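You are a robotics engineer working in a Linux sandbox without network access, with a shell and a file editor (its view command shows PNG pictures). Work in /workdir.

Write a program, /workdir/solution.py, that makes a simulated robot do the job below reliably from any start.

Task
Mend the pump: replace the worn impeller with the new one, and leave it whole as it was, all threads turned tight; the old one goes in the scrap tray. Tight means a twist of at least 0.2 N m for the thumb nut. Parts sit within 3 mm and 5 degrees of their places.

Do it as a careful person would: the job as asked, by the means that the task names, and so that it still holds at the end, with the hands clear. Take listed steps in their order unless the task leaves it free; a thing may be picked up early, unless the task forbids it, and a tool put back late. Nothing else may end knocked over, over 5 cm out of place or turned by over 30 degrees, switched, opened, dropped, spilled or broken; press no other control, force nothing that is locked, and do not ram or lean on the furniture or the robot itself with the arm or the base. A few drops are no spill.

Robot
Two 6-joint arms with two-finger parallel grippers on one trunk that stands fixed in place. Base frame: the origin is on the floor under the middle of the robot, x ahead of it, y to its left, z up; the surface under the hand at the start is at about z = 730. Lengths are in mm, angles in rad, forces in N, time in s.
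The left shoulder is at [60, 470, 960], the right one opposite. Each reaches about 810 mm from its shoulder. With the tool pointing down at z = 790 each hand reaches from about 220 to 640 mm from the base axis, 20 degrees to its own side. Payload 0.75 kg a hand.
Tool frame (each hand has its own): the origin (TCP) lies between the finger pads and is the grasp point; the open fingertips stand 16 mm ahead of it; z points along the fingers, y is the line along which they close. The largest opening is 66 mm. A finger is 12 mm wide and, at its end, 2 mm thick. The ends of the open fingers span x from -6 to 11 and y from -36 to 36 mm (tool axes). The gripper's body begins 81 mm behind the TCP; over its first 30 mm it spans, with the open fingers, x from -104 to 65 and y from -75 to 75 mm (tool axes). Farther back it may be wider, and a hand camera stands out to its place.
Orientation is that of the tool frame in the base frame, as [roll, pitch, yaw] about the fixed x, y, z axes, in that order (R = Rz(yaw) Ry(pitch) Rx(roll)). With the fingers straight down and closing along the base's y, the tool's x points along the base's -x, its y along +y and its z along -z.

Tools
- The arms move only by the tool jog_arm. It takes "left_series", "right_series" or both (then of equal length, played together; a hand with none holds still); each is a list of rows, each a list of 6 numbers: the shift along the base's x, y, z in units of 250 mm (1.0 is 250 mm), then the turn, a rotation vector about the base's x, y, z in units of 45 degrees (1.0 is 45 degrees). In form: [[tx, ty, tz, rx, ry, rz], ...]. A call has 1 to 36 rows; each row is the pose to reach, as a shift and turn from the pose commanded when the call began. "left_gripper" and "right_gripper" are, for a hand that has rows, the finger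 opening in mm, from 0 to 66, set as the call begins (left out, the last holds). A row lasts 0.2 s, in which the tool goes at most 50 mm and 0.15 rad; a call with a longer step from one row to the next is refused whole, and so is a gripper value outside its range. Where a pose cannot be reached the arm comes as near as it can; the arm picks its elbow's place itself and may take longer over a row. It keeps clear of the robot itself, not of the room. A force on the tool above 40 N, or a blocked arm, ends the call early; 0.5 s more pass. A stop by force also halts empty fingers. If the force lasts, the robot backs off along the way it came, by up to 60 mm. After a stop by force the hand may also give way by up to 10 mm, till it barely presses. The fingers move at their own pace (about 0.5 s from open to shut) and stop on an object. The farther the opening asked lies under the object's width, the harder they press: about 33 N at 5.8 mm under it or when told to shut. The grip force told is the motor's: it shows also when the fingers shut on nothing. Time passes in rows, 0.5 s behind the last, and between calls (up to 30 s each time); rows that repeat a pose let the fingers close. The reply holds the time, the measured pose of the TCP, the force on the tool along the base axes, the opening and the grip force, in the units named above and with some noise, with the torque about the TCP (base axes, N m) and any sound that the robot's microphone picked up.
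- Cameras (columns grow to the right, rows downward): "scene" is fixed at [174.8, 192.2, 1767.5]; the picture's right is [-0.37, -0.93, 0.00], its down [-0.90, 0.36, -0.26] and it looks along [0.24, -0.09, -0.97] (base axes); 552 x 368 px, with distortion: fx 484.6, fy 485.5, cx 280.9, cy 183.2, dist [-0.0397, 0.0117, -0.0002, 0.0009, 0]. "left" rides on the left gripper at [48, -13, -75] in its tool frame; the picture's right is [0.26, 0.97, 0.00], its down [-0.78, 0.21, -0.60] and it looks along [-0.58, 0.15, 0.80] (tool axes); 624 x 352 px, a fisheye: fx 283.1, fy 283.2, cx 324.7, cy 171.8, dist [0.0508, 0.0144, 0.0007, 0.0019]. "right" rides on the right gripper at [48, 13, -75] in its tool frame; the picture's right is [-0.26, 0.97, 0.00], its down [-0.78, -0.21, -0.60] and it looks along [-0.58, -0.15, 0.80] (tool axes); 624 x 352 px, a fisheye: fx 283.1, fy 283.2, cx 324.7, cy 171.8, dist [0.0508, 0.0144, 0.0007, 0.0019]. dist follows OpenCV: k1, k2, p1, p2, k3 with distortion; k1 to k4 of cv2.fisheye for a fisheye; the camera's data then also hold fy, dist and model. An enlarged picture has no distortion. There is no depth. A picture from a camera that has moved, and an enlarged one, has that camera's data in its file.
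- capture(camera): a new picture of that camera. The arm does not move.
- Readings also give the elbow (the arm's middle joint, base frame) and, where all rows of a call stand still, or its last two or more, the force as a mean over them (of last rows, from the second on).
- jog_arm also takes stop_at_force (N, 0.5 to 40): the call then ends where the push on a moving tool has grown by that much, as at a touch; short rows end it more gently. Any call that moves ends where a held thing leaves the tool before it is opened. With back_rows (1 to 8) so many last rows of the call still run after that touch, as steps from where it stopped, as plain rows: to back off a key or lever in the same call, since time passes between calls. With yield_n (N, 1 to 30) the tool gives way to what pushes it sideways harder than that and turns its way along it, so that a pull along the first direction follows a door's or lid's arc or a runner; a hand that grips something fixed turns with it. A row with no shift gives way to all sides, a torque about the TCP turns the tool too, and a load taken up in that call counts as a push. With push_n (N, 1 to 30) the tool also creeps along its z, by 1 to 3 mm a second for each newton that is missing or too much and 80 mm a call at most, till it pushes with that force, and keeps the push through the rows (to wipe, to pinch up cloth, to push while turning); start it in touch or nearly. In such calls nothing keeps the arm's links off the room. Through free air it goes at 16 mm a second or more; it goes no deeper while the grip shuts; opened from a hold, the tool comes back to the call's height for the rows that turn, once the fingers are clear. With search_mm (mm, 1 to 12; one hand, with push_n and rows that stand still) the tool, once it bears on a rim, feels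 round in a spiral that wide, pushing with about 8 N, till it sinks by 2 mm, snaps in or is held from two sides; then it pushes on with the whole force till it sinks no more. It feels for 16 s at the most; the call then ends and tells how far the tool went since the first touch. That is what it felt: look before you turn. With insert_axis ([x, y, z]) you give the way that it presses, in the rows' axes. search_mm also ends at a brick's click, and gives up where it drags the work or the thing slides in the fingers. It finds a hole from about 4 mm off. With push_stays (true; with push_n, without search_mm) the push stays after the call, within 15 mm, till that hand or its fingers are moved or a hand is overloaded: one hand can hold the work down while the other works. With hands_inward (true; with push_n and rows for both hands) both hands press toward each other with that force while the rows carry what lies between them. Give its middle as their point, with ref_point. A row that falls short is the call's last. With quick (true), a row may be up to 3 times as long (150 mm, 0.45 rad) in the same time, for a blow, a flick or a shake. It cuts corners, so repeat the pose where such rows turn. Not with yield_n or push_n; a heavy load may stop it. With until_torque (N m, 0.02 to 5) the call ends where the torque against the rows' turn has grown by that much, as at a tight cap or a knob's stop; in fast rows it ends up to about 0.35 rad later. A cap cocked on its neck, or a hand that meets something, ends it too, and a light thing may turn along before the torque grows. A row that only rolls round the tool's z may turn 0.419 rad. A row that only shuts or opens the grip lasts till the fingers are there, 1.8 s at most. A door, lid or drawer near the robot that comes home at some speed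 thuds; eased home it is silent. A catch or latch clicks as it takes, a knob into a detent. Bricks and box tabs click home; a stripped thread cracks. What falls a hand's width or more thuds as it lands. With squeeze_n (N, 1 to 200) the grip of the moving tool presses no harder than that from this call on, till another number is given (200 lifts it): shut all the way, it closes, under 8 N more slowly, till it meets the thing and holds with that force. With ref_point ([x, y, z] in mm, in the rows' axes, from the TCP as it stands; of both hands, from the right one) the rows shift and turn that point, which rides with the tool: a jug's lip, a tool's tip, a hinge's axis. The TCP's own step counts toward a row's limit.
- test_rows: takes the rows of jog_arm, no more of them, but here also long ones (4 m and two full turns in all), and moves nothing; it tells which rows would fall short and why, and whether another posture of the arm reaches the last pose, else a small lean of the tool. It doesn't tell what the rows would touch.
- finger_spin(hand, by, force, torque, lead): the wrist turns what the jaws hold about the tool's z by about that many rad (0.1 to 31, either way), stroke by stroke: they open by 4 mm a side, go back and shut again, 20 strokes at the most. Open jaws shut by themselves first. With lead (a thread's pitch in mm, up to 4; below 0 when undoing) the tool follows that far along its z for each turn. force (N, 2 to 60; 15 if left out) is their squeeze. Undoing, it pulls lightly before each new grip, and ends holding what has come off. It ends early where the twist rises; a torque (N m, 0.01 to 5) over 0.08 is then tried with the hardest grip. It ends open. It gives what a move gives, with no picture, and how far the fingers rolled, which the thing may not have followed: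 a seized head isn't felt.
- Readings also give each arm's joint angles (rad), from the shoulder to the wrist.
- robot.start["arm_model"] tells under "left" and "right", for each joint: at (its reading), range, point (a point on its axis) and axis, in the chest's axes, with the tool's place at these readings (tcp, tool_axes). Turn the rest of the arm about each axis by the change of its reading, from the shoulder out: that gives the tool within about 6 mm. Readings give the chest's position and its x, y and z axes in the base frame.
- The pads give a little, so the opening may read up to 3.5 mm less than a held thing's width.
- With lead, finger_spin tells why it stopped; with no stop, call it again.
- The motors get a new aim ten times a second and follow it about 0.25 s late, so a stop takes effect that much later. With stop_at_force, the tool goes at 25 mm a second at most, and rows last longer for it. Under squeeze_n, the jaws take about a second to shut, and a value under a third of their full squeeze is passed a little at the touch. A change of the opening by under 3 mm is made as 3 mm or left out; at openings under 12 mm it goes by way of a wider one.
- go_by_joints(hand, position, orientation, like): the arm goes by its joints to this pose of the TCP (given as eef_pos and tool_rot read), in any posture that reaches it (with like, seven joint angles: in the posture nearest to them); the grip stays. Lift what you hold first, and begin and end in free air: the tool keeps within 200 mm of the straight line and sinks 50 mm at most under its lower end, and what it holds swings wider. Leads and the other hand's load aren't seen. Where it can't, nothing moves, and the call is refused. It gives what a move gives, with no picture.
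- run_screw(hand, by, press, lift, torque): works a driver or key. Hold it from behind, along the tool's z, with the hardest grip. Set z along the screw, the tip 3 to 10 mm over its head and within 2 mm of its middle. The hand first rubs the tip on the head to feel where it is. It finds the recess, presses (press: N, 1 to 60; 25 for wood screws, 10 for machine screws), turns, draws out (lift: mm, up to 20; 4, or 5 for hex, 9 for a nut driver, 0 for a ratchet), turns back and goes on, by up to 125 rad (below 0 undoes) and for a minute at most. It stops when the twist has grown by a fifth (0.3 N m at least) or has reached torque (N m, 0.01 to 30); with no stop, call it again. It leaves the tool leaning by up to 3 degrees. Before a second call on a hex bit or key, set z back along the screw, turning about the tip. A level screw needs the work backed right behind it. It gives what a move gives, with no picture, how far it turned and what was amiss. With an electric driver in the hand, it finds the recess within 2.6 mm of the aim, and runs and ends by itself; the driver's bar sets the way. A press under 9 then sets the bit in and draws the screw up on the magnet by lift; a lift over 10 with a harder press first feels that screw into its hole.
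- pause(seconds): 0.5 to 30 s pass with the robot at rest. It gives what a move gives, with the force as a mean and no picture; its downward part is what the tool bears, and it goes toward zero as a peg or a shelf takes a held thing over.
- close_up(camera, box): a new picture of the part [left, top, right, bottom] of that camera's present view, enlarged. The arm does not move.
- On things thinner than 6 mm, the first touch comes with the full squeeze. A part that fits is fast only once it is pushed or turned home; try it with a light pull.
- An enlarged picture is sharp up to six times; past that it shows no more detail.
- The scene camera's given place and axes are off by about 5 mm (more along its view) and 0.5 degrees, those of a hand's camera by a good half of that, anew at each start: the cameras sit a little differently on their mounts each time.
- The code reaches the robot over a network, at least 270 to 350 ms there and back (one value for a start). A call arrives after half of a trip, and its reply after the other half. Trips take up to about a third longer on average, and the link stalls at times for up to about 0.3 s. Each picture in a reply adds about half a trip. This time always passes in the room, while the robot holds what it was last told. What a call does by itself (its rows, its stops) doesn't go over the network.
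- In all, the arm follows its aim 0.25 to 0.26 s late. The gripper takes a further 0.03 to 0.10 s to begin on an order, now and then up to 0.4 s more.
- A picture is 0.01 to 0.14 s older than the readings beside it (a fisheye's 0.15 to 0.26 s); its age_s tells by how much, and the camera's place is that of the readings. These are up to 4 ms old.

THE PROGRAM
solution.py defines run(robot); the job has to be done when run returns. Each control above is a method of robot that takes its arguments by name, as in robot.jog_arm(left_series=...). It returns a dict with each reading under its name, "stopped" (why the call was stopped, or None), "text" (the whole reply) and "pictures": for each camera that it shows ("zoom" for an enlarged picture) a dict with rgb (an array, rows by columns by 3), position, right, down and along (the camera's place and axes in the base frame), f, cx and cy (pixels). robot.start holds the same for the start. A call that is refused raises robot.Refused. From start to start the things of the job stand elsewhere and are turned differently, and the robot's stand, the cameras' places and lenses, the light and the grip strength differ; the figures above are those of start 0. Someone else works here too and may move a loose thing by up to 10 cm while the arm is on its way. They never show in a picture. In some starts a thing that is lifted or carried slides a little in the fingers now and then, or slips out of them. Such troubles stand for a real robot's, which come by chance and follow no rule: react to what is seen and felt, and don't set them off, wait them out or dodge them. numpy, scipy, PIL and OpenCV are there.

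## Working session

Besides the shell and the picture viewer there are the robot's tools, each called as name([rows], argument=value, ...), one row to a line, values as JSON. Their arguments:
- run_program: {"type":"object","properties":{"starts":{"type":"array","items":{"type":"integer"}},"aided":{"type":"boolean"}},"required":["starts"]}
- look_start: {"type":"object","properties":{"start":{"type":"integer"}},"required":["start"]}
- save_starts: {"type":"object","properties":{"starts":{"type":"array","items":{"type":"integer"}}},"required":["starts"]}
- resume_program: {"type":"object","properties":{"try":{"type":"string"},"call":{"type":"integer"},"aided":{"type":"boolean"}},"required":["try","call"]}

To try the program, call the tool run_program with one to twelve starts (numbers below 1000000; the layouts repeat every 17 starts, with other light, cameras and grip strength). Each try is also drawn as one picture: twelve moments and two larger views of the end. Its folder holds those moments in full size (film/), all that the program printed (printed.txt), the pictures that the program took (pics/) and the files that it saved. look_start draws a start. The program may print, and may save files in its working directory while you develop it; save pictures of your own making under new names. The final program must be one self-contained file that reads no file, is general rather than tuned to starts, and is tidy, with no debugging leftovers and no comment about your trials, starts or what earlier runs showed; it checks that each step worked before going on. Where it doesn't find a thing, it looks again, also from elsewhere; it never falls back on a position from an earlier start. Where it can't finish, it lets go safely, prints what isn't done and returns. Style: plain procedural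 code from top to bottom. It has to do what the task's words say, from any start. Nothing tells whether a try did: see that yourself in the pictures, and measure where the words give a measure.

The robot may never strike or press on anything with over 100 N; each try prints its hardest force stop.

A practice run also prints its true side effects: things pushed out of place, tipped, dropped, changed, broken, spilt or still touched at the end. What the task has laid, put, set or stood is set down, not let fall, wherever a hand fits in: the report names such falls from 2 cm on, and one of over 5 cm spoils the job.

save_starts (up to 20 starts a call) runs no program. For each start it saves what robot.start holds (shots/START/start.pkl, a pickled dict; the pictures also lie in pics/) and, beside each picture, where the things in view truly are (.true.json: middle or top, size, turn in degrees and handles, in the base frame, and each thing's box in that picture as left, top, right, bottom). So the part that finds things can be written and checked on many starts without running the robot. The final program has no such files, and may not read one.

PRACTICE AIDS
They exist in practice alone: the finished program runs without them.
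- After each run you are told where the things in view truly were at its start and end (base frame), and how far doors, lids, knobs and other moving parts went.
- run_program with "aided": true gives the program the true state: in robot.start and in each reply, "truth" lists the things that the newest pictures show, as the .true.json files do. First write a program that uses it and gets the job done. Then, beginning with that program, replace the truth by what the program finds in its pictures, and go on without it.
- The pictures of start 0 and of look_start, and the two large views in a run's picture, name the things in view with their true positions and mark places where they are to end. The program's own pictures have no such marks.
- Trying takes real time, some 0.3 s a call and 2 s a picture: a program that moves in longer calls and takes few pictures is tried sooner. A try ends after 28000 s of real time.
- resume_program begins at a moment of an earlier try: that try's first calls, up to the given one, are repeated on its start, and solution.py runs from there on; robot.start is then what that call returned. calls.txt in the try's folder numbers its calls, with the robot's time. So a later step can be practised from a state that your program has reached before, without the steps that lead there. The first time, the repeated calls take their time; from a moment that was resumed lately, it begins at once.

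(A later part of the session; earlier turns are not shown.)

```bash
cd /workdir && grep -E "  fit |TROUBLE|CHECKPOINT" runs/020_start0/dev.txt | sed -E 's/ +/ /g' | cut -c1-175
```

```text
[0 0s] CHECKPOINT 00 call 0
[6 11s] fit 1 pump share 0.81 n 592 (435.1 231.9 731.8 | h 0.1 tilt -0.2 -0.3) moved [ 5.13 5.07 -10.19 0.28 -0.21 0.06] [(436.0, 230.0, 802.0, -90.0, 0)]
[8 11s] fit 2 scrap tray share 0.90 n 291 (342.8 -34.5 741.4 | h 89.9 tilt 0.0 0.1) moved [-1.53 1.22 -0.55 -0.12 0.01 -0.06] 
[10 11s] fit 3 new impeller share 0.78 n 138 (468.6 70.2 742.1 | h -0.1 tilt 0.1 0.0) moved [-2.23 -1.8 0.13 -0.02 0.07 -0.12] [(466.0, 67.0, 753.0, -152.0, 0)]
[12 22s] fit 4 pump share 0.79 n 494 (431.9 228.3 741.4 | h 2.1 tilt -0.1 0.5) moved [-3.2 -3.57 -0.61 -0.55 -0.05 2.09] [(436.0, 230.0, 802.0, -90.0, 0)]
[14 27s] fit 5 pump share 0.80 n 324 (434.7 231.7 741.0 | h -0.0 tilt -0.2 0.2) moved [-0.46 -0.19 -1. -0.22 -0.17 -0.08] [(436.0, 230.0, 802.0, -90.0, 0)]
[16 35s] fit 6 pump share 0.78 n 330 (434.4 230.9 742.5 | h -0.0 tilt 0.2 0.2) moved [-0.69 -0.93 0.55 -0.21 0.2 -0.09] [(436.0, 230.0, 802.0, -90.0, 0)]
[18 40s] fit 7 pump share 0.79 n 600 (434.9 231.4 742.0 | h 0.1 tilt -0.0 -0.1) moved [-0.21 -0.44 0.01 0.11 -0.05 0.01] [(436.0, 230.0, 802.0, -90.0, 0)]
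[18 40s] fit 8 fingers share 1.00 n 72 (-0.5 0.2 1.6 | h 0.0 tilt -0.0 -0.1) moved [-0.52 0.23 1.61 0.08 -0.03 0.03] 
[18 40s] fit 9 fingers share 1.00 n 72 (-0.5 0.2 1.6 | h 0.0 tilt -0.0 -0.1) moved [-0.52 0.23 4.6 0.08 -0.03 0.03] 
[18 40s] fit 10 fingers share 1.00 n 72 (-0.5 0.2 1.6 | h 0.0 tilt -0.0 -0.1) moved [-0.53 0.23 -1.38 0.09 -0.03 0.03] 
[18 40s] fit 11 fingers share 0.57 n 41 (2.0 -2.3 -4.8 | h -0.0 tilt -0.0 -0.1) moved [ 2.02 -2.35 1.22 0.06 -0.03 -0.03] 
[18 40s] fit 12 fingers share 1.00 n 72 (-0.5 0.2 1.6 | h 0.0 tilt -0.0 -0.1) moved [-0.52 0.23 -4.39 0.08 -0.03 0.03] 
[18 40s] CHECKPOINT 01 call 18
[21 47s] fit 13 pump share 0.83 n 349 (434.9 232.3 742.2 | h -0.1 tilt 0.0 0.0) moved [-0.2 0.42 0.22 -0.03 0.02 -0.12] [(436.0, 230.0, 802.0, -90.0, 0)]
[48 136s] fit 14 pump share 0.81 n 367 (435.1 232.2 742.4 | h -0.1 tilt 0.0 0.0) moved [ 0.15 -0.08 0.17 -0.02 0.01 -0.03] [(436.0, 230.0, 802.0, -90.0, 0)]
[59 158s] fit 15 right thumb nut share 0.72 n 34 (366.1 412.1 774.9 | h 39.7 tilt -0.3 -0.0) moved [-0.27 0.01 0.56 0.02 -0. 0. ] [(429.0, 296.0, 858.0, -90.0, 0), (360.0, 410
[59 158s] fit 16 right thumb nut share 0.83 n 39 (365.5 412.2 775.6 | h 39.7 tilt 0.8 -0.7) moved [-0.81 0.09 1.26 0.67 1.07 0. ] [(429.0, 296.0, 858.0, -90.0, 0), (360.0, 410
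[65 168s] fit 17 right thumb nut share 0.96 n 73 (368.4 412.2 742.3 | h 39.8 tilt 0.0 0.0) moved [ 0.1 0.02 0.28 -0. 0. -0. ] [(429.0, 296.0, 858.0, -90.0, 0), (362.0, 410.0, 
[65 168s] CHECKPOINT 02 call 65
[69 175s] fit 18 pump share 0.67 n 150 (434.9 232.1 742.3 | h 0.1 tilt -0.0 -0.0) moved [-0.14 -0.11 -0.11 0.03 -0.01 0.17] [(436.0, 230.0, 802.0, -90.0, 0)]
[93 260s] fit 19 pump share 0.62 n 142 (435.4 231.7 742.2 | h 0.2 tilt -0.0 -0.0) moved [ 0.45 -0.39 -0.1 0.02 -0.01 0.17] [(436.0, 229.0, 802.0, -90.0, 0)]
[105 281s] fit 20 left thumb nut share 0.84 n 38 (436.6 410.9 774.2 | h 16.2 tilt -0.3 0.0) moved [ 0.14 0.12 0.37 0. -0.01 0. ] [(431.0, 409.0, 782.0, 7.0, 0), (362.0, 410.0,
[105 281s] fit 21 left thumb nut share 0.87 n 39 (436.4 411.0 774.5 | h 16.3 tilt -0.3 -0.5) moved [-0.05 0.24 0.74 0.54 -0.02 0. ] [(431.0, 409.0, 782.0, 7.0, 0), (362.0, 410
[111 292s] fit 22 left thumb nut share 0.91 n 69 (436.3 412.8 742.2 | h 16.5 tilt -0.0 0.0) moved [ 0.1 -0.07 0.21 -0. -0. -0. ] [(430.0, 410.0, 750.0, 7.0, 0), (362.0, 410.0,
[111 292s] CHECKPOINT 03 call 111
[114 298s] fit 23 pump share 0.83 n 338 (435.8 231.8 742.3 | h -0.0 tilt 0.0 0.0) moved [ 0.41 0.16 0.08 -0.04 0.02 -0.26] [(436.0, 229.0, 802.0, -90.0, 0)]
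[122 316s] fit 24 strainer share 0.82 n 213 (355.2 538.6 771.8 | h 0.2 tilt 0.1 0.1) moved [-0.38 0.24 0.17 -0.12 0.26 -0.17] [(349.0, 536.0, 789.0, -90.0, 0)]
[122 316s] fit 25 strainer share 0.84 n 218 (354.8 538.6 772.0 | h 0.0 tilt 0.5 0.1) moved [-0.77 0.26 0.34 -0.12 0.74 -0.31] [(349.0, 536.0, 789.0, -90.0, 0)]
[128 327s] fit 26 strainer share 0.85 n 242 (354.3 536.4 741.8 | h -0.0 tilt 0.0 0.0) moved [ 0.16 -0.14 -0.24 -0. 0.02 0.08] [(348.0, 534.0, 759.0, -90.0, 0)]
[128 327s] CHECKPOINT 04 call 128
[132 336s] fit 27 pump share 0.80 n 207 (435.3 231.7 742.2 | h 0.0 tilt -0.0 0.0) moved [-0.49 -0.16 -0.06 -0.01 -0. 0.03] [(436.0, 229.0, 802.0, -90.0, 0)]
[144 360s] fit 28 cover share 0.70 n 100 (491.2 536.2 771.6 | h -0.1 tilt -0.5 0.1) moved [ 0.33 -0.04 -0.46 -0.23 -0.36 -0.16] [(485.0, 534.0, 785.0, -90.0, 0)]
[144 360s] fit 29 cover share 0.67 n 95 (491.2 536.2 771.5 | h -0.2 tilt -0.9 0.2) moved [ 0.33 -0.03 -0.56 -0.27 -0.74 -0.25] [(485.0, 534.0, 785.0, -90.0, 0)]
[144 360s] fit 30 cover share 0.70 n 100 (491.1 536.2 771.6 | h -0.2 tilt -0.9 0.2) moved [ 0.3 -0.04 3.49 -0.26 -0.73 -0.24] [(485.0, 534.0, 785.0, -90.0, 0)]
[151 371s] fit 31 cover share 0.91 n 149 (490.0 535.9 741.6 | h -0.3 tilt 0.0 0.0) moved [-0.51 -0.45 -0.38 -0. 0. 0.02] [(484.0, 533.0, 754.0, -90.0, 0)]
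[151 371s] CHECKPOINT 05 call 151
[155 380s] fit 32 pump share 0.74 n 290 (435.3 231.5 742.3 | h 0.1 tilt 0.0 0.0) moved [-0.05 -0.18 0.07 -0.02 0.04 0.07] [(436.0, 229.0, 802.0, -90.0, 0)]
[164 397s] fit 33 hub cap share 0.88 n 76 (510.8 411.9 774.1 | h 25.3 tilt -0.6 0.3) moved [ 0.46 0.3 0.04 0. -0.16 0.01] [(504.0, 409.0, 781.0, -65.0, 1)]
[164 397s] fit 34 hub cap share 0.85 n 73 (510.9 412.0 774.4 | h 25.3 tilt -1.3 0.1) moved [ 0.47 0.36 0.33 0.21 -0.88 0. ] [(504.0, 409.0, 781.0, -65.0, 1)]
[164 397s] fit 35 hub cap share 0.85 n 73 (510.9 412.0 774.2 | h 25.3 tilt -1.2 0.1) moved [ 0.54 0.36 4.17 0.21 -0.79 0. ] [(504.0, 409.0, 781.0, -65.0, 1)]
[164 397s] fit 36 hub cap share 0.88 n 75 (511.1 411.9 773.9 | h 25.3 tilt -1.0 0.1) moved [ 0.68 0.36 7.83 0.22 -0.62 -0. ] [(504.0, 409.0, 781.0, -65.0, 1)]
[171 409s] fit 37 hub cap share 0.95 n 105 (508.8 410.7 741.9 | h 25.4 tilt -0.0 0.0) moved [ 0.23 -0.47 -0.08 -0. -0.01 0. ] [(502.0, 409.0, 749.0, -65.0, 0)]
[171 409s] CHECKPOINT 06 call 171
[175 417s] fit 38 pump share 0.71 n 249 (435.3 231.4 741.9 | h 0.2 tilt 0.0 0.0) moved [ 0.06 -0.1 -0.42 -0.02 0.02 0.1 ] [(436.0, 229.0, 802.0, -90.0, 0)]
[183 435s] fit 39 scrap tray share 0.79 n 77 (344.9 -38.1 742.2 | h 90.0 tilt -0.0 0.0) moved [ 2.12 -3.6 0.17 -0. -0. 0.06] [(339.0, -40.0, 754.0, -90.0, 0)]
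[184 435s] fit 40 worn impeller share 0.82 n 82 (342.9 -33.9 802.5 | h -28.2 tilt -0.4 0.2) moved [ 0.11 -0.2 0.05 -0.43 -0.29 -0.02] [(337.0, -36.0, 813.0, -119.0, 1)]
[184 435s] fit 41 worn impeller share 0.78 n 78 (342.9 -33.9 802.5 | h -28.2 tilt -0.7 0.5) moved [ 0.14 -0.24 0.09 -0.72 -0.66 -0. ] [(337.0, -36.0, 813.0, -119.0, 1)]
[184 435s] fit 42 worn impeller share 0.79 n 79 (342.9 -33.9 802.5 | h -28.2 tilt -0.7 0.5) moved [ 0.15 -0.25 4.05 -0.76 -0.64 -0. ] [(337.0, -36.0, 813.0, -119.0, 1)]
[190 446s] fit 43 worn impeller share 0.79 n 120 (347.1 -39.7 746.5 | h -26.4 tilt 0.0 -0.0) moved [0.55 0.05 0.31 0. 0. 1.93] [(341.0, -41.0, 757.0, -120.0, 0)]
[190 446s] CHECKPOINT 07 call 190
[194 455s] fit 44 pump share 0.64 n 140 (435.0 231.8 742.1 | h 0.2 tilt 0.0 0.0) moved [-0.27 0.44 0.22 -0.02 0. 0.04] [(436.0, 229.0, 802.0, -90.0, 0)]
[198 464s] fit 45 new impeller share 0.74 n 110 (471.6 68.7 742.3 | h 1.5 tilt -0.0 0.0) moved [ 3.02 -1.53 0.29 -0.01 -0.01 1.67] [(466.0, 67.0, 753.0, -152.0, 0)]
[210 486s] fit 46 pump share 0.58 n 73 (435.0 231.6 742.1 | h 0.2 tilt 0.0 0.0) moved [-0. -0.19 -0.02 -0.02 0. -0.06] [(436.0, 229.0, 802.0, -90.0, 0)]
[211 486s] fit 47 new impeller share 0.57 n 52 (437.2 230.2 866.8 | h -44.0 tilt -0.3 0.1) moved [ 0.64 -0.39 0.08 0. -0.01 0. ] [(431.0, 228.0, 878.0, 167.0, 0)]
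[211 486s] fit 48 new impeller share 0.61 n 54 (437.3 230.1 867.7 | h -44.0 tilt -1.4 0.7) moved [ 0.67 -0.48 0.97 -0.66 -1.16 -0. ] [(431.0, 228.0, 878.0, 167.0, 0)]
[221 506s] fit 49 pump share 0.51 n 179 (435.3 231.6 742.2 | h 0.1 tilt 0.0 0.0) moved [ 0.22 -0.22 0.11 -0.03 0.01 -0.12] [(436.0, 229.0, 802.0, -90.0, 0)]
[222 506s] fit 50 new impeller share 0.76 n 101 (436.2 231.4 819.4 | h 0.1 tilt 0.5 0.3) moved [ 0.96 -0.18 -0.74 -0.27 0.47 -0. ] [(430.0, 229.0, 831.0, 167.0, 0)]
[222 506s] CHECKPOINT 08 call 222
[226 515s] fit 51 hub cap share 0.96 n 107 (508.8 411.3 741.8 | h 25.4 tilt -0.0 -0.0) moved [-0.02 0.69 -0.12 0. -0.01 0.03] [(502.0, 409.0, 749.0, -65.0, 0)]
[238 538s] fit 52 pump share 0.50 n 128 (435.4 231.7 742.3 | h 0.1 tilt 0.0 0.0) moved [ 0.12 0.05 0.08 -0.03 0.01 -0.01] [(436.0, 229.0, 802.0, -90.0, 0)]
[238 538s] TROUBLE in insert the pump is not where it was
[245 550s] fit 53 pump share 0.70 n 145 (435.4 231.6 741.5 | h 0.0 tilt 0.1 0.0) moved [ 5.45 -0.02 -0.47 -0.03 0.06 0.02] [(436.0, 229.0, 802.0, -90.0, 0)]
[248 559s] fit 54 hub cap share 0.90 n 78 (298.6 188.6 774.5 | h -40.5 tilt -0.3 0.3) moved [ 0.17 0.12 0. -0.15 -0.02 -0.01] [(292.0, 188.0, 782.0, -131.0, 0)]
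[248 559s] fit 55 hub cap share 0.90 n 77 (298.8 188.4 774.4 | h -40.5 tilt -0.9 0.9) moved [ 0.38 -0.08 -0.13 -0.72 -0.65 -0. ] [(292.0, 188.0, 782.0, -131.0, 0)]
[254 569s] fit 56 hub cap share 0.95 n 105 (299.1 184.9 741.9 | h -40.8 tilt -0.0 0.0) moved [ 0.28 0.02 -0.05 -0.01 -0. 0. ] [(293.0, 184.0, 749.0, -131.0, 0)]
[256 572s] fit 57 hub cap share 0.95 n 105 (299.4 185.2 741.9 | h -40.8 tilt -0.0 0.0) moved [ 0.29 0.3 -0.05 -0.01 -0. 0. ] [(293.0, 184.0, 749.0, -131.0, 0)]
[265 589s] fit 58 pump share 0.46 n 114 (435.4 231.4 742.2 | h 0.1 tilt 0.0 0.0) moved [-0. -0.17 0.21 -0.02 0.01 0.09] [(436.0, 229.0, 802.0, -90.0, 0)]
[265 589s] TROUBLE in insert the pump is not where it was
[274 609s] fit 59 pump share 0.59 n 172 (435.6 232.1 741.6 | h 0.0 tilt -0.0 -0.1) moved [ 0.22 0.51 -0.37 0.09 -0. 0.02] [(436.0, 229.0, 802.0, -90.0, 0)]
[274 609s] fit 60 pump share 0.27 n 85 (435.9 231.6 740.7 | h 8.2 tilt -0.0 -0.0) moved [ 0.57 -0.02 -1.35 0. -0. 0.71] [(436.0, 229.0, 802.0, -90.0, 0)]
[274 609s] fit 61 pump share 0.60 n 174 (435.6 232.1 741.5 | h -0.1 tilt 0.1 -0.1) moved [ 0.21 0.5 -0.48 0.09 0.07 7.37] [(436.0, 229.0, 802.0, -90.0, 0)]
[274 609s] fit 62 pump share 0.34 n 58 (435.8 231.7 740.8 | h 85.9 tilt -0.0 0.0) moved [ 0.48 0.09 -1.2 -0. -0. -4.08] [(436.0, 229.0, 802.0, -90.0, 0)]
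[277 618s] fit 63 hub cap share 0.84 n 72 (482.0 370.9 773.7 | h 8.1 tilt -0.6 0.3) moved [ 0.28 0.23 -0.05 -0.07 -0.13 -0. ] [(475.0, 369.0, 781.0, -83.0, 1)]
[277 618s] fit 64 hub cap share 0.86 n 74 (482.1 370.9 773.7 | h 8.1 tilt -1.1 0.3) moved [ 0.42 0.24 -0.08 -0.09 -0.65 0. ] [(475.0, 369.0, 781.0, -83.0, 1)]
[283 628s] fit 65 hub cap share 0.91 n 101 (481.0 370.3 741.8 | h 7.5 tilt 0.0 0.0) moved [-0.26 0.18 -0.19 -0. 0. 0.1 ] [(475.0, 368.0, 749.0, -83.0, 0)]
[285 630s] fit 66 hub cap share 0.96 n 107 (481.3 370.3 741.8 | h 7.5 tilt -0.0 0.0) moved [ 0.27 0. -0.03 -0. -0. 0. ] [(475.0, 368.0, 749.0, -83.0, 0)]
[297 652s] fit 67 pump share 0.54 n 121 (435.4 231.4 742.2 | h 0.1 tilt 0.0 0.0) moved [-0.12 -0.7 0.16 -0.01 0.01 0.16] [(436.0, 229.0, 802.0, -90.0, 0)]
[298 652s] fit 68 hub cap share 0.84 n 71 (438.1 232.2 861.7 | h -0.3 tilt -0.4 0.1) moved [ 0.05 0.2 0.1 -0.12 -0.15 -0. ] [(432.0, 230.0, 868.0, -91.0, 0)]
[298 652s] fit 69 hub cap share 0.84 n 71 (438.2 232.2 861.6 | h -0.3 tilt -0.8 0.2) moved [ 0.15 0.18 0.06 -0.2 -0.55 -0. ] [(432.0, 230.0, 868.0, -91.0, 0)]
[311 675s] fit 70 pump share 0.66 n 244 (435.4 231.7 742.1 | h 0.1 tilt 0.0 0.0) moved [-0.08 0.28 -0.09 -0.02 0.04 0. ] [(437.0, 229.0, 802.0, -90.0, 0)]
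[312 675s] fit 71 hub cap share 0.98 n 109 (435.8 231.9 842.5 | h 0.1 tilt -0.4 0.1) moved [ 0.46 0.22 0.39 -0.11 -0.39 0. ] [(430.0, 229.0, 849.0, -91.0, 0)]
[312 675s] CHECKPOINT 09 call 312
[314 678s] fit 72 pump share 0.65 n 251 (435.4 231.6 741.9 | h 0.1 tilt 0.0 0.0) moved [-0.01 -0.08 -0.12 -0.03 0.02 0. ] [(437.0, 229.0, 802.0, -90.0, 0)]
[317 685s] fit 73 cover share 0.91 n 146 (489.9 536.2 741.5 | h -0.2 tilt 0.0 0.0) moved [-0.06 0.29 -0.15 -0. 0. 0.09] [(484.0, 533.0, 754.0, -90.0, 0)]
[326 703s] fit 74 pump share 0.82 n 18 (436.2 231.4 741.9 | h 0.1 tilt 0.0 -0.0) moved [ 0.82 -0.14 -0.01 0. 0. -0. ] [(437.0, 229.0, 802.0, -90.0, 0)]
[327 703s] fit 75 cover share 0.69 n 90 (435.0 231.0 877.0 | h -0.1 tilt -0.5 0.1) moved [ 0.5 0. -0.33 0.08 -0.18 -0.28] [(429.0, 229.0, 889.0, -90.0, 0)]
[327 703s] fit 76 cover share 0.71 n 93 (435.0 231.0 877.0 | h -0.1 tilt -0.7 0.1) moved [ 0.51 -0.01 -0.31 0.08 -0.44 -0.3 ] [(429.0, 229.0, 889.0, -90.0, 0)]
[336 721s] fit 77 pump share 0.69 n 175 (436.5 230.9 742.2 | h -0.3 tilt 0.0 -0.0) moved [ 1.19 -0.71 0.27 0.03 0.02 -0.44] [(437.0, 229.0, 802.0, -90.0, 0)]
[337 721s] fit 78 cover share 0.77 n 111 (436.7 230.8 840.0 | h -0.1 tilt -0.2 -0.1) moved [ 0.12 -0.09 -0.19 0.13 -0.19 0.27] [(430.0, 228.0, 852.0, -90.0, 0)]
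[337 721s] CHECKPOINT 10 call 337
[339 724s] fit 79 pump share 0.62 n 182 (436.1 231.1 742.0 | h -0.5 tilt 0.0 -0.0) moved [-0.49 0.18 -0.2 0.02 0.02 -0.1 ] [(437.0, 229.0, 802.0, -90.0, 0)]
[342 732s] fit 80 strainer share 0.85 n 239 (354.2 536.3 741.4 | h 0.0 tilt 0.0 0.0) moved [-0.11 -0.05 -0.34 -0. 0.03 0.04] [(348.0, 534.0, 759.0, -90.0, 0)]
[350 749s] fit 81 pump share 0.69 n 53 (436.4 231.0 741.8 | h -0.3 tilt 0.0 0.0) moved [ 0.32 -0.08 -0.18 -0. 0.02 0.16] [(437.0, 229.0, 802.0, -90.0, 0)]
[351 749s] fit 82 strainer share 0.80 n 208 (437.7 230.0 877.1 | h -0.4 tilt -0.1 0.2) moved [-0.07 0.07 0.38 -0.16 0.11 0. ] [(432.0, 228.0, 894.0, -90.0, 0)]
[351 749s] fit 83 strainer share 0.81 n 209 (437.5 230.0 877.1 | h -0.6 tilt 0.2 0.3) moved [-0.3 0.03 0.47 -0.27 0.41 -0.14] [(432.0, 228.0, 894.0, -90.0, 0)]
[362 769s] fit 84 pump share 0.81 n 321 (436.5 230.7 742.3 | h -0.1 tilt 0.0 -0.0) moved [ 0.41 -0.35 0.28 0. 0.03 0.34] [(437.0, 229.0, 802.0, -90.0, 0)]
[363 769s] fit 85 strainer share 0.84 n 238 (436.4 230.6 846.5 | h -0.1 tilt 0.2 0.1) moved [-0.08 -0.05 0.2 -0.14 0.19 -0.01] [(430.0, 228.0, 863.0, -90.0, 0)]
[363 769s] CHECKPOINT 11 call 363
[366 776s] fit 86 right thumb nut share 0.89 n 68 (368.8 412.3 742.4 | h 39.8 tilt 0.0 0.0) moved [ 0.39 0.05 0.13 -0. 0. -0. ] [(430.0, 410.0, 750.0, 7.0, 0), (362.0, 410.0, 
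[378 798s] fit 87 pump share 0.82 n 276 (436.6 230.9 742.5 | h -0.0 tilt 0.0 -0.0) moved [0.12 0.2 0.25 0.02 0.03 0.1 ] [(437.0, 229.0, 802.0, -90.0, 0)]
[379 798s] fit 88 right thumb nut share 0.93 n 42 (437.2 165.4 875.8 | h -0.4 tilt -0.3 0.2) moved [-0.18 0.51 -0.05 -0.02 0.03 -0. ] [(430.0, 410.0, 750.0, 7.0, 0), (431.0, 1
[379 798s] fit 89 right thumb nut share 0.93 n 42 (436.9 165.4 876.0 | h -0.4 tilt 0.4 0.4) moved [-0.45 0.5 0.15 -0.26 0.73 -0. ] [(430.0, 410.0, 750.0, 7.0, 0), (431.0, 163.
[391 824s] fit 90 pump share 0.73 n 302 (436.5 230.8 742.4 | h -0.0 tilt 0.0 0.0) moved [-0.08 -0.08 -0.16 -0.01 0.03 -0. ] [(437.0, 229.0, 802.0, -90.0, 0)]
[392 824s] fit 91 right thumb nut share 0.88 n 63 (435.8 165.5 856.3 | h -0.0 tilt -0.3 0.6) moved [-0.66 0.63 -0.06 -0.59 -0.27 -0. ] [(430.0, 410.0, 750.0, 7.0, 0), (430.0, 
[394 826s] fit 92 pump share 0.75 n 309 (436.5 230.7 742.4 | h -0.0 tilt 0.0 0.0) moved [-0.02 -0.11 0.06 -0.02 0.03 0.02] [(437.0, 229.0, 802.0, -90.0, 0)]
[431 946s] fit 93 pump share 0.70 n 283 (437.0 230.9 742.5 | h 0.2 tilt 0.0 -0.0) moved [0.57 0.18 0.1 0. 0.02 0.22] [(437.0, 229.0, 802.0, -90.0, 0)]
[432 946s] fit 94 right thumb nut share 0.82 n 58 (436.7 165.5 849.8 | h 0.2 tilt -0.4 0.6) moved [-0.6 0.62 -0.71 -0.56 -0.42 -0. ] [(430.0, 410.0, 750.0, 7.0, 0), (430.0, 16
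[432 946s] CHECKPOINT 12 call 432
[436 955s] fit 95 left thumb nut share 0.96 n 73 (436.3 412.4 742.4 | h 16.5 tilt 0.0 0.0) moved [-0.05 -0.36 0.23 -0. 0. -0. ] [(430.0, 410.0, 750.0, 7.0, 0), (430.0, 163.0, 
[445 971s] fit 96 pump share 0.79 n 74 (437.9 231.3 742.7 | h 0.7 tilt 0.0 -0.0) moved [0.82 0.44 0.13 0.02 0. 0.46] [(437.0, 229.0, 802.0, -90.0, 0)]
[446 971s] fit 97 left thumb nut share 0.91 n 39 (438.7 297.6 876.5 | h 0.2 tilt -0.2 -0.1) moved [ 0.17 0.15 -0.06 -0.01 0.03 -0. ] [(433.0, 295.0, 883.0, -9.0, 0), (430.0, 1
[446 971s] fit 98 left thumb nut share 0.95 n 41 (438.6 297.7 876.5 | h 0.2 tilt 0.4 -0.3) moved [ 0.01 0.26 -0.06 0.24 0.63 0. ] [(433.0, 295.0, 883.0, -9.0, 0), (430.0, 163.
[458 997s] fit 99 pump share 0.55 n 132 (436.5 231.5 742.9 | h 0.2 tilt -0.0 -0.0) moved [-0.58 0.61 0.31 0.04 -0.01 -0.06] [(437.0, 229.0, 802.0, -90.0, 0)]
[459 997s] fit 100 left thumb nut share 0.84 n 51 (436.3 297.7 857.2 | h 0.2 tilt 0.2 0.0) moved [ 0.07 0.19 0.35 -0.04 0.24 -0. ] [(431.0, 295.0, 864.0, -10.0, 0), (430.0, 16
[461 1000s] fit 101 pump share 0.58 n 126 (436.4 231.5 743.0 | h 0.2 tilt -0.0 -0.0) moved [-0.08 -0.05 0.09 0.02 -0.01 -0. ] [(437.0, 229.0, 802.0, -90.0, 0)]
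[504 1125s] fit 102 pump share 0.50 n 112 (435.9 231.9 743.2 | h 0.4 tilt -0.0 -0.0) moved [-0.45 0.42 0.23 0.02 -0. 0.27] [(437.0, 229.0, 802.0, -90.0, 0)]
[504 1125s] TROUBLE in is_on_seat the left thumb nut is not where it was
[509 1131s] fit 103 pump share 0.69 n 435 (436.1 231.5 742.4 | h 0.2 tilt 0.3 -0.2) moved [-0.32 -0.02 0.4 0.24 0.26 0.2 ] [(437.0, 229.0, 802.0, -90.0, 0)]
[509 1131s] fit 104 pump share 0.69 n 432 (436.1 231.5 742.4 | h 0.2 tilt 0.2 -0.2) moved [-0.32 0.02 0.44 0.23 0.26 -7.23] [(437.0, 229.0, 802.0, -90.0, 0)]
[509 1131s] fit 105 pump share 0.69 n 436 (436.1 231.5 742.4 | h 0.2 tilt 0.2 -0.2) moved [-0.32 0. 0.43 0.26 0.23 7.65] [(437.0, 229.0, 802.0, -90.0, 0)]
[509 1131s] fit 106 pump share 0.25 n 183 (436.8 230.8 742.0 | h 89.7 tilt 0.0 0.0) moved [ 0.39 -0.71 -0.04 -0.01 0.03 -0.35] [(437.0, 229.0, 802.0, -90.0, 0)]
[512 1138s] fit 107 pump share 0.54 n 120 (436.1 231.7 742.2 | h 0.4 tilt -0.0 -0.0) moved [ 0.02 0.25 0.21 0.03 -0.01 0.23] [(437.0, 229.0, 802.0, -90.0, 0)]
[536 1174s] fit 108 pump share 0.51 n 117 (437.0 230.4 741.8 | h 0.4 tilt -0.0 0.0) moved [ 0.92 -1.29 -0.39 -0. -0. -0.02] [(437.0, 229.0, 802.0, -90.0, 0)]
[537 1174s] fit 109 left thumb nut share 0.66 n 42 (436.4 297.5 848.1 | h 0.4 tilt -0.0 0.7) moved [-0.12 1.07 -1.74 -0.66 -0.04 -0. ] [(430.0, 295.0, 858.0, -95.0, 0), (430.0
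[537 1174s] CHECKPOINT 13 call 537
```

```bash
cd /workdir && cat dev2/ov.py && python3 dev2/ov.py 020_start0:49,52,58,19,102,108,109,47,46
```

```text
exec(open('/workdir/dev2/off.py').read())
# usage: ov.py run:k,k run:k ...
ims=[]
for a in sys.argv[1:]:
    run,ks=a.split(':'); run='runs/'+run
    for k in ks.split(','):
        f=[f for f in records(run) if f['k']==int(k)][0]; r=refit(run,f,True); ims.append(r.im); print(run,k,f['name'],'%.2f'%r.share,r.count,r.moved)
grid(ims,4)
runs/020_start0 49 pump 0.51 179 [ 0.22 -0.22  0.11 -0.03  0.01 -0.12]
runs/020_start0 52 pump 0.50 128 [ 0.12  0.05  0.08 -0.03  0.01 -0.01]
runs/020_start0 58 pump 0.46 114 [-0.   -0.17  0.21 -0.02  0.01  0.09]
runs/020_start0 19 pump 0.62 142 [ 0.45 -0.39 -0.1   0.02 -0.01  0.17]
runs/020_start0 102 pump 0.50 112 [-0.45  0.42  0.23  0.02 -0.    0.27]
runs/020_start0 108 pump 0.51 117 [ 0.92 -1.29 -0.39 -0.   -0.   -0.02]
runs/020_start0 109 left thumb nut 0.29 7 [-0.08  0.36 -1.11 -0.2  -0.   -0.  ]
runs/020_start0 47 new impeller 0.57 52 [ 0.64 -0.39  0.08  0.   -0.01  0.  ]
runs/020_start0 46 pump 0.58 73 [-0.   -0.19 -0.02 -0.02  0.   -0.06]
```

View /workdir/v.png

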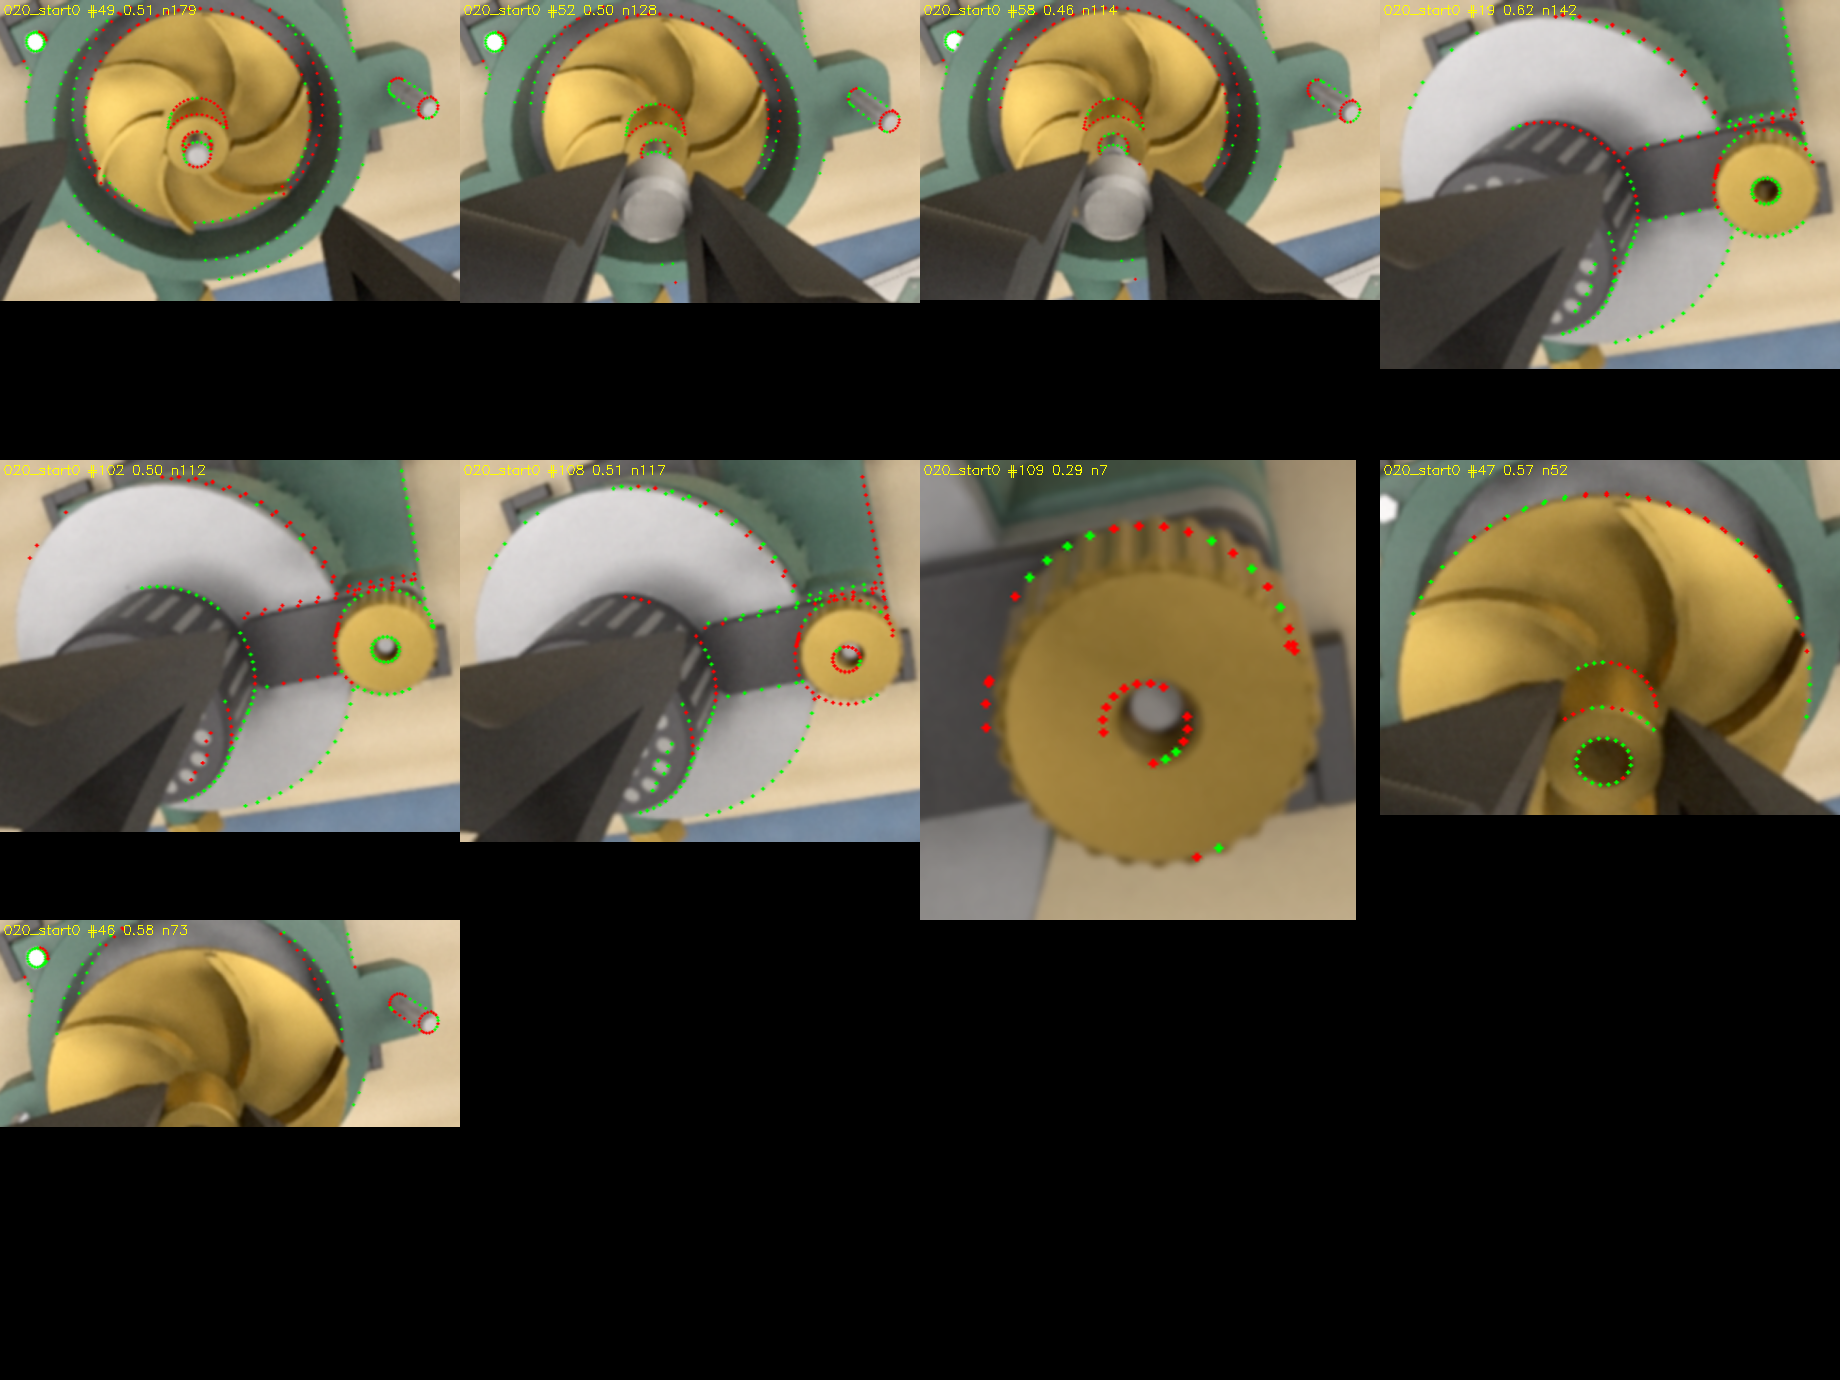

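```bash
cd /workdir && awk -F'[][ ]' '($2>=211&&$2<=221)||($2>=298&&$2<=310)||($2>=327&&$2<=335)||($2>=379&&$2<=430)' runs/020_start0/dev.txt | grep -v "  fit " | sed -E 's/ +/ /g' | cut -c1-190
```

```text
[212 490s] move left (434.6 232.3 882.6 | h -33.2 tilt -0.1 -0.2) off [ 0.06 -1.28 0.78 -0.08 -0.25 -0.21] F [ 0.2 -0.6 -1.5] T [ 0.04 -0.01 -0.02] w 18.2 33
[213 491s] settle 1 off [-0.25 0.01 -0.12 -0.06 0.01 0.02] trim [-0.98 -1.16 -2.25 -0.62 2.1 1.02]
[214 494s] move left (434.6 232.3 875.6 | h -33.2 tilt -0.1 -0.2) off [ 0.67 -0.31 0.38 -0.06 0.01 -0.1 ] F [ 0. 0.1 -2.7] T [-0.03 -0.1 0.02] w 18.2 33
[215 496s] move left (435.2 232.0 866.6 | h -33.3 tilt -0.1 -0.2) off [ 0.02 -0.12 0.7 0.15 0.15 -0. ] F [ 1. -1.2 -0.1] T [ 0.12 0.15 -0.03] w 18.2 33
[216 498s] move left (435.2 232.0 856.6 | h -33.3 tilt -0.1 -0.2) off [-0.17 0.15 0.69 -0.05 0.27 -0.01] F [-1.6 0.5 -2.6] T [-0.07 -0.13 -0.05] w 18.2 32
[217 500s] move left (435.2 232.0 848.1 | h -33.3 tilt -0.1 -0.2) off [ 0.05 -0.46 2.3 0.05 0.21 -0.07] F [-4.2 1.4 0.3] T [ 0.13 0.07 -0.07] w 18.2 32
[218 502s] fingers 29 F [-0.4 -0.3 0.7] T [ 0.11 0.15 -0.01] w 29.0 0
[219 504s] move left (436.0 231.0 862.5 | h -33.3 tilt -0.1 -0.3) off [-0.03 0.43 1.4 0. -0. 0.01] F [-0.1 0.7 -2.1] T [-0.04 -0.12 -0.02] w 29.0 0
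[220 506s] move left (436.0 231.0 892.5 | h -33.3 tilt -0.1 -0.3) off [-0.08 0.8 1.39 0.04 0.04 -0.15] F [-0.6 0.2 -1.4] T [ 0.02 -0.02 -0.01] w 66.0 0
[220 506s] IS_ON_SEAT left new impeller
[299 656s] move left (438.0 229.4 877.3 | h -33.2 tilt 1.7 -0.8) off [ 1.04 1.01 -0.94 0.13 0. 0.11] F [-0.7 0.6 0. ] T [ 0. -0.06 0. ] w 16.8 33
[303 662s] settle 4 off [ 0.24 0.51 -0.94 0.07 0.04 0.05] trim [-0.79 3.25 -0.95 -1.07 0.55 -0.27]
[304 664s] move left (438.0 229.4 870.3 | h -33.2 tilt 1.7 -0.8) off [-0.14 -0. -0.44 0.02 -0.07 0.16] F [ 1.4 -0.5 -0.1] T [ 0.11 0.09 -0.01] w 16.8 33
[305 666s] move left (437.9 229.4 864.8 | h -33.1 tilt 1.7 -0.8) off [ 0.8 -0.2 3.85 -0.07 -0.21 -0. ] F [-2.5 0.5 6.8] T [-0.1 -0.04 -0.02] w 16.8 33
[305 666s] PRESS_HOME left
[306 668s] TEXT heard: snap
[306 668s] move left (437.9 229.4 863.3 | h -33.1 tilt 1.7 -0.8) off [ 0.59 0.29 4.35 -0.25 -0.04 -0.13] F [-4. 1.8 4.8] T [ 0.05 -0.12 -0.01] w 16.8 33
[307 669s] move left (437.9 229.4 867.3 | h -33.1 tilt 1.7 -0.8) off [ 0.5 0.19 0.45 -0.04 -0.17 0.06] F [ 2.7 -1.8 1.7] T [0.1 0.12 0.02] w 16.8 33
[308 671s] fingers 27 F [ 2.3 -1.8 0.9] T [0.1 0.12 0.02] w 26.7 0
[309 672s] move left (438.4 229.3 879.5 | h -33.1 tilt 1.9 -0.9) off [-1.12 1.42 -2.69 0.18 0.43 0. ] F [-0.8 -0.2 -0.2] T [ 0.16 0.09 -0.02] w 26.7 0
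[310 675s] move left (438.4 229.3 909.5 | h -33.1 tilt 1.9 -0.9) off [ 0.32 0.69 -2.19 0.19 0.42 -0.1 ] F [ 2.4 -2.2 -0.2] T [ 0.09 0.09 -0.01] w 65.7 0
[310 675s] IS_ON_SEAT left hub cap
[328 707s] move left (435.4 231.2 892.4 | h -33.1 tilt 0.1 0.1) off [-1.48 0.83 0.6 -0.01 -0.05 0.13] F [-0.9 0.4 -1.9] T [0.04 0.07 0.03] w 43.6 32
[329 708s] settle 1 off [-0.18 0.23 0.69 -0.16 -0.3 0.13] trim [-0.51 2.75 -3.01 -0.24 -1.2 -0.08]
[330 711s] move left (435.4 231.2 885.4 | h -33.1 tilt 0.1 0.1) off [ 0.14 -0.38 -0.5 -0.11 -0.19 -0.21] F [ 2.4 -1.3 -0.2] T [ 0.06 -0.01 -0.02] w 43.6 33
[331 713s] move left (435.5 230.8 876.4 | h -33.3 tilt 0.1 0.1) off [ 0.82 0.18 -1.29 -0.02 -0.04 -0.12] F [-3. 0.7 -3.5] T [-0.03 -0.15 0.01] w 43.6 33
[332 715s] move left (435.5 230.8 865.9 | h -33.3 tilt 0.1 0.1) off [ 1.13 -0.44 2.31 0.03 -0.07 -0.12] F [0.1 1.7 9.4] T [ 0.2 0.3 -0.02] w 43.6 33
[333 717s] fingers 53 F [ 1.6 -0.4 0.2] T [ 0.08 0.11 -0.04] w 53.5 0
[334 719s] move left (437.3 229.8 879.9 | h -33.3 tilt 0.5 -0.2) off [-0.02 0.03 -1. 0. -0. 0.01] F [ 0.8 -1.7 -0.1] T [0.04 0.09 0. ] w 53.5 0
[335 721s] move left (437.3 229.8 909.9 | h -33.3 tilt 0.5 -0.2) off [-0.98 0.7 0.69 0.01 -0. -0.09] F [-1.9 1.1 -1.9] T [0.01 0. 0.02] w 66.0 0
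[335 721s] IS_ON_SEAT left cover
[380 801s] move left (437.4 163.9 888.4 | h -39.8 tilt 0.2 -0.2) off [ 0.88 -0.26 0.3 -0.28 -0.02 -0.12] F [-0.5 1.2 -0.8] T [-0.01 -0.02 0.01] w 24.8 33
[384 807s] settle 4 off [-0.02 0.24 0.51 0.12 0.03 0.06] trim [-2.91 2.14 0.38 1.96 -1.25 -4.61]
[385 810s] move left (437.4 163.9 881.4 | h -39.8 tilt 0.2 -0.2) off [-0.01 -0.37 4.7 -0.19 -0.09 0.05] F [-1. 1.2 4. ] T [0.02 0.04 0.01] w 24.8 33
[386 816s] FEEL (1.5, 0.0) off [-1.51 0.82 -0.51 -0.18 -0.17 -0.18] F [-0.2 -0.2 -2.9] T [-0.02 -0.06 0.04] w 24.8 32
[387 818s] move left (435.8 164.7 877.9 | h -40.0 tilt 0.2 -0.2) off [ 0.2 -0. 2.89 -0.31 -0.14 -0. ] F [ 2.6 -3.2 5.5] T [0.27 0.06 0.03] w 24.8 33
[388 820s] fingers 35 F [ 3.7 -2.5 1.6] T [0.07 0.09 0.01] w 34.6 0
[389 822s] move left (436.5 164.6 892.5 | h -40.0 tilt 0.5 -0.7) off [ 0.18 -0.27 -1.4 0.03 0.13 -0.11] F [ 4.8 -4.8 0.4] T [0.09 0.05 0.03] w 34.6 0
[390 824s] move left (436.5 164.6 922.5 | h -40.0 tilt 0.5 -0.7) off [-1.47 2.39 -1. 0.15 0.18 -0.15] F [-2.7 2. -1.8] T [-0.1 -0.06 0.04] w 65.7 0
[390 824s] IS_ON_SEAT left right thumb nut
[392 824s] TIGHTEN left right thumb nut
[393 826s] move left (436.5 164.8 913.9 | h -39.8 tilt 0.0 0.0) off [ 0.51 0.19 1.2 -0.17 -0.03 0.14] F [-3.7 3.9 -2.3] T [-0.08 -0.15 0.02] w 65.7 0
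[395 829s] move left (436.5 164.7 893.9 | h -39.8 tilt 0.0 0.0) off [ 0.55 0.46 0.95 -0.04 -0.05 -0.15] F [-0.8 -0.9 0.8] T [0.08 0.07 0.01] w 31.7 0
[396 831s] move left (436.5 164.7 871.9 | h -39.8 tilt 0.0 0.0) off [ 1.69 -1.6 -0.25 -0.18 0.06 -0.16] F [ 1.7 -2.3 0. ] T [ 0.03 0.01 -0.04] w 31.7 0
[398 834s] settle 2 off [ 0.29 -0.5 -0.03 0.23 0.39 0.19] trim [-2.03 2.49 0.78 1.63 -0.83 -3. ]
[399 837s] roll 2.850 at 2.847 32 [ 0.49 -65.59 129.77] F [-1.1 0.3 -0.3] T [-0.07 0.02 0.06] w 31.7 0
[400 839s] fingers 22 F [-0.4 0.3 0.2] T [-0.12 -0.04 0. ] w 25.1 16
[401 846s] roll -2.850 at -2.839 None [ -0.21 -65.79 129.57] F [ 1.3 -0.9 -0.7] T [0.11 0.06 0.03] w 25.1 16
[402 851s] roll 2.850 at 2.841 32 [ 0.19 -65.69 129.87] F [-0.1 0.5 -0.2] T [-0.04 -0.01 0. ] w 32.0 0
[403 852s] fingers 22 F [-1.3 0.7 -0.2] T [-0.08 -0.1 0.03] w 25.1 17
[404 860s] roll -2.850 at -2.840 None [ -0.11 -65.79 129.57] F [-2.9 1.3 -2.9] T [-0.01 -0.04 0.02] w 25.1 16
[405 864s] roll 2.850 at 2.839 32 [ 0.39 -65.99 130.17] F [0.7 0.6 0. ] T [0.04 0.05 0.04] w 32.3 0
[406 866s] fingers 22 F [-0.4 1.3 0.2] T [ 0.03 -0.01 0.01] w 25.1 16
[407 876s] roll -2.850 at -2.841 None [ 0.28 -65.89 129.87] F [-0.9 0.4 -0.1] T [-0.01 -0.04 0.01] w 24.8 15
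[408 880s] roll 2.850 at 2.842 32 [ 0.29 -66.09 130.07] F [ 1.9 -2.1 -0.1] T [0.04 0.11 0.01] w 31.7 0
[409 882s] fingers 22 F [-0.9 -0.4 -0.7] T [-0.01 -0.02 0.02] w 24.8 13
[410 891s] roll -2.850 at -2.844 None [ -0.01 -65.79 129.57] F [ 0.1 -1.4 -0.4] T [ 0.12 0.01 -0.01] w 24.8 12
[411 896s] roll 2.850 at 2.840 32 [ 0.49 -65.59 129.77] F [ 0. 0.3 -0.7] T [ 0.03 0.05 -0.01] w 31.7 0
[412 898s] fingers 22 F [-1.3 0.8 -0.3] T [-0.03 -0.12 0.01] w 24.8 13
[413 905s] roll -2.850 at -2.839 None [ -0.11 -65.59 129.48] F [ 0.2 -0.3 0.4] T [ 0.11 -0.02 -0.01] w 24.8 13
[414 909s] roll 2.850 at 2.850 32 [ 0.29 -65.89 129.77] F [ 2.6 -1.2 0.2] T [0.03 0.09 0. ] w 31.7 0
[415 911s] fingers 22 F [ 0.9 0. -0.8] T [0.03 0.08 0. ] w 24.8 16
[416 918s] roll -2.850 at -2.840 None [ -0.11 -65.59 129.47] F [-2. 0.6 -1.8] T [ 0.06 -0.09 0.04] w 24.8 15
[417 923s] roll 2.850 at 2.844 32 [ 0.59 -65.09 129.88] F [-0.7 1.1 -0.2] T [ 0. 0.03 -0.01] w 31.7 0
[418 924s] fingers 22 F [-1.6 2.4 0.2] T [-0.09 -0.1 0.05] w 25.1 16
[419 930s] STOP stopped in row 23 (left hand): the torque grew by the amount asked; the commanded pose is now the measured one
[420 931s] roll -2.850 at -0.966 None [ -0.11 -65.39 129.47] F [-0.9 0.2 -0.5] T [0. 0.01 0.05] w 24.8 15
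[420 931s] PULL_TIGHT left
[421 934s] roll 0.500 at 0.492 32 [ 0.19 -65. 129.67] F [ 0.9 0.7 -0.2] T [-0.01 0.08 -0.02] w 31.7 0
[422 935s] fingers 0 F [-0.6 0.7 0.8] T [-0.1 -0.02 0.02] w 24.8 33
[423 936s] roll 0.440 at 0.457 None [ -0.01 -65.6 129.67] F [-2.9 1.8 -0.1] T [ 0.08 -0.19 0.19] w 24.8 33
[424 938s] roll 0.380 at 0.401 None [ -0.01 -65.6 129.67] F [-3.8 1.3 -0.7] T [ 0.06 -0.18 0.24] w 24.8 32
[425 939s] roll 0.320 at 0.343 None [ -0.01 -65.6 129.67] F [-4. 2.4 0.9] T [ 0.07 -0.23 0.28] w 24.8 33
[426 940s] roll 0.260 at 0.290 None [ -0.01 -65.6 129.67] F [-1.2 -0.2 -0.4] T [ 0.13 -0.12 0.34] w 24.8 33
[427 941s] roll 0.250 at 0.272 None [ -0.01 -65.6 129.67] F [-0.5 -1.1 -0.1] T [ 0.15 -0.08 0.34] w 24.8 33
[428 942s] roll 0.034 at 0.042 32 [ 0.09 -65.6 129.77] F [-0.7 0.1 -0.5] T [-0.01 -0.03 0.05] w 31.7 0
[429 944s] move left (436.5 164.7 893.9 | h -39.8 tilt 0.0 0.0) off [-0.65 2.15 -2.05 0.17 0.22 -0.15] F [ 1.7 -0.5 0. ] T [-0.02 0.08 -0.02] w 31.7 0
[430 946s] move left (436.5 164.7 913.9 | h -39.8 tilt 0.0 0.0) off [ 1.02 0.39 -3.74 -0.01 0.36 -0.2 ] F [ 0.7 -0.7 -0.1] T [ 0.04 0.03 -0.01] w 65.7 0
[430 946s] IS_ON_SEAT left right thumb nut
```

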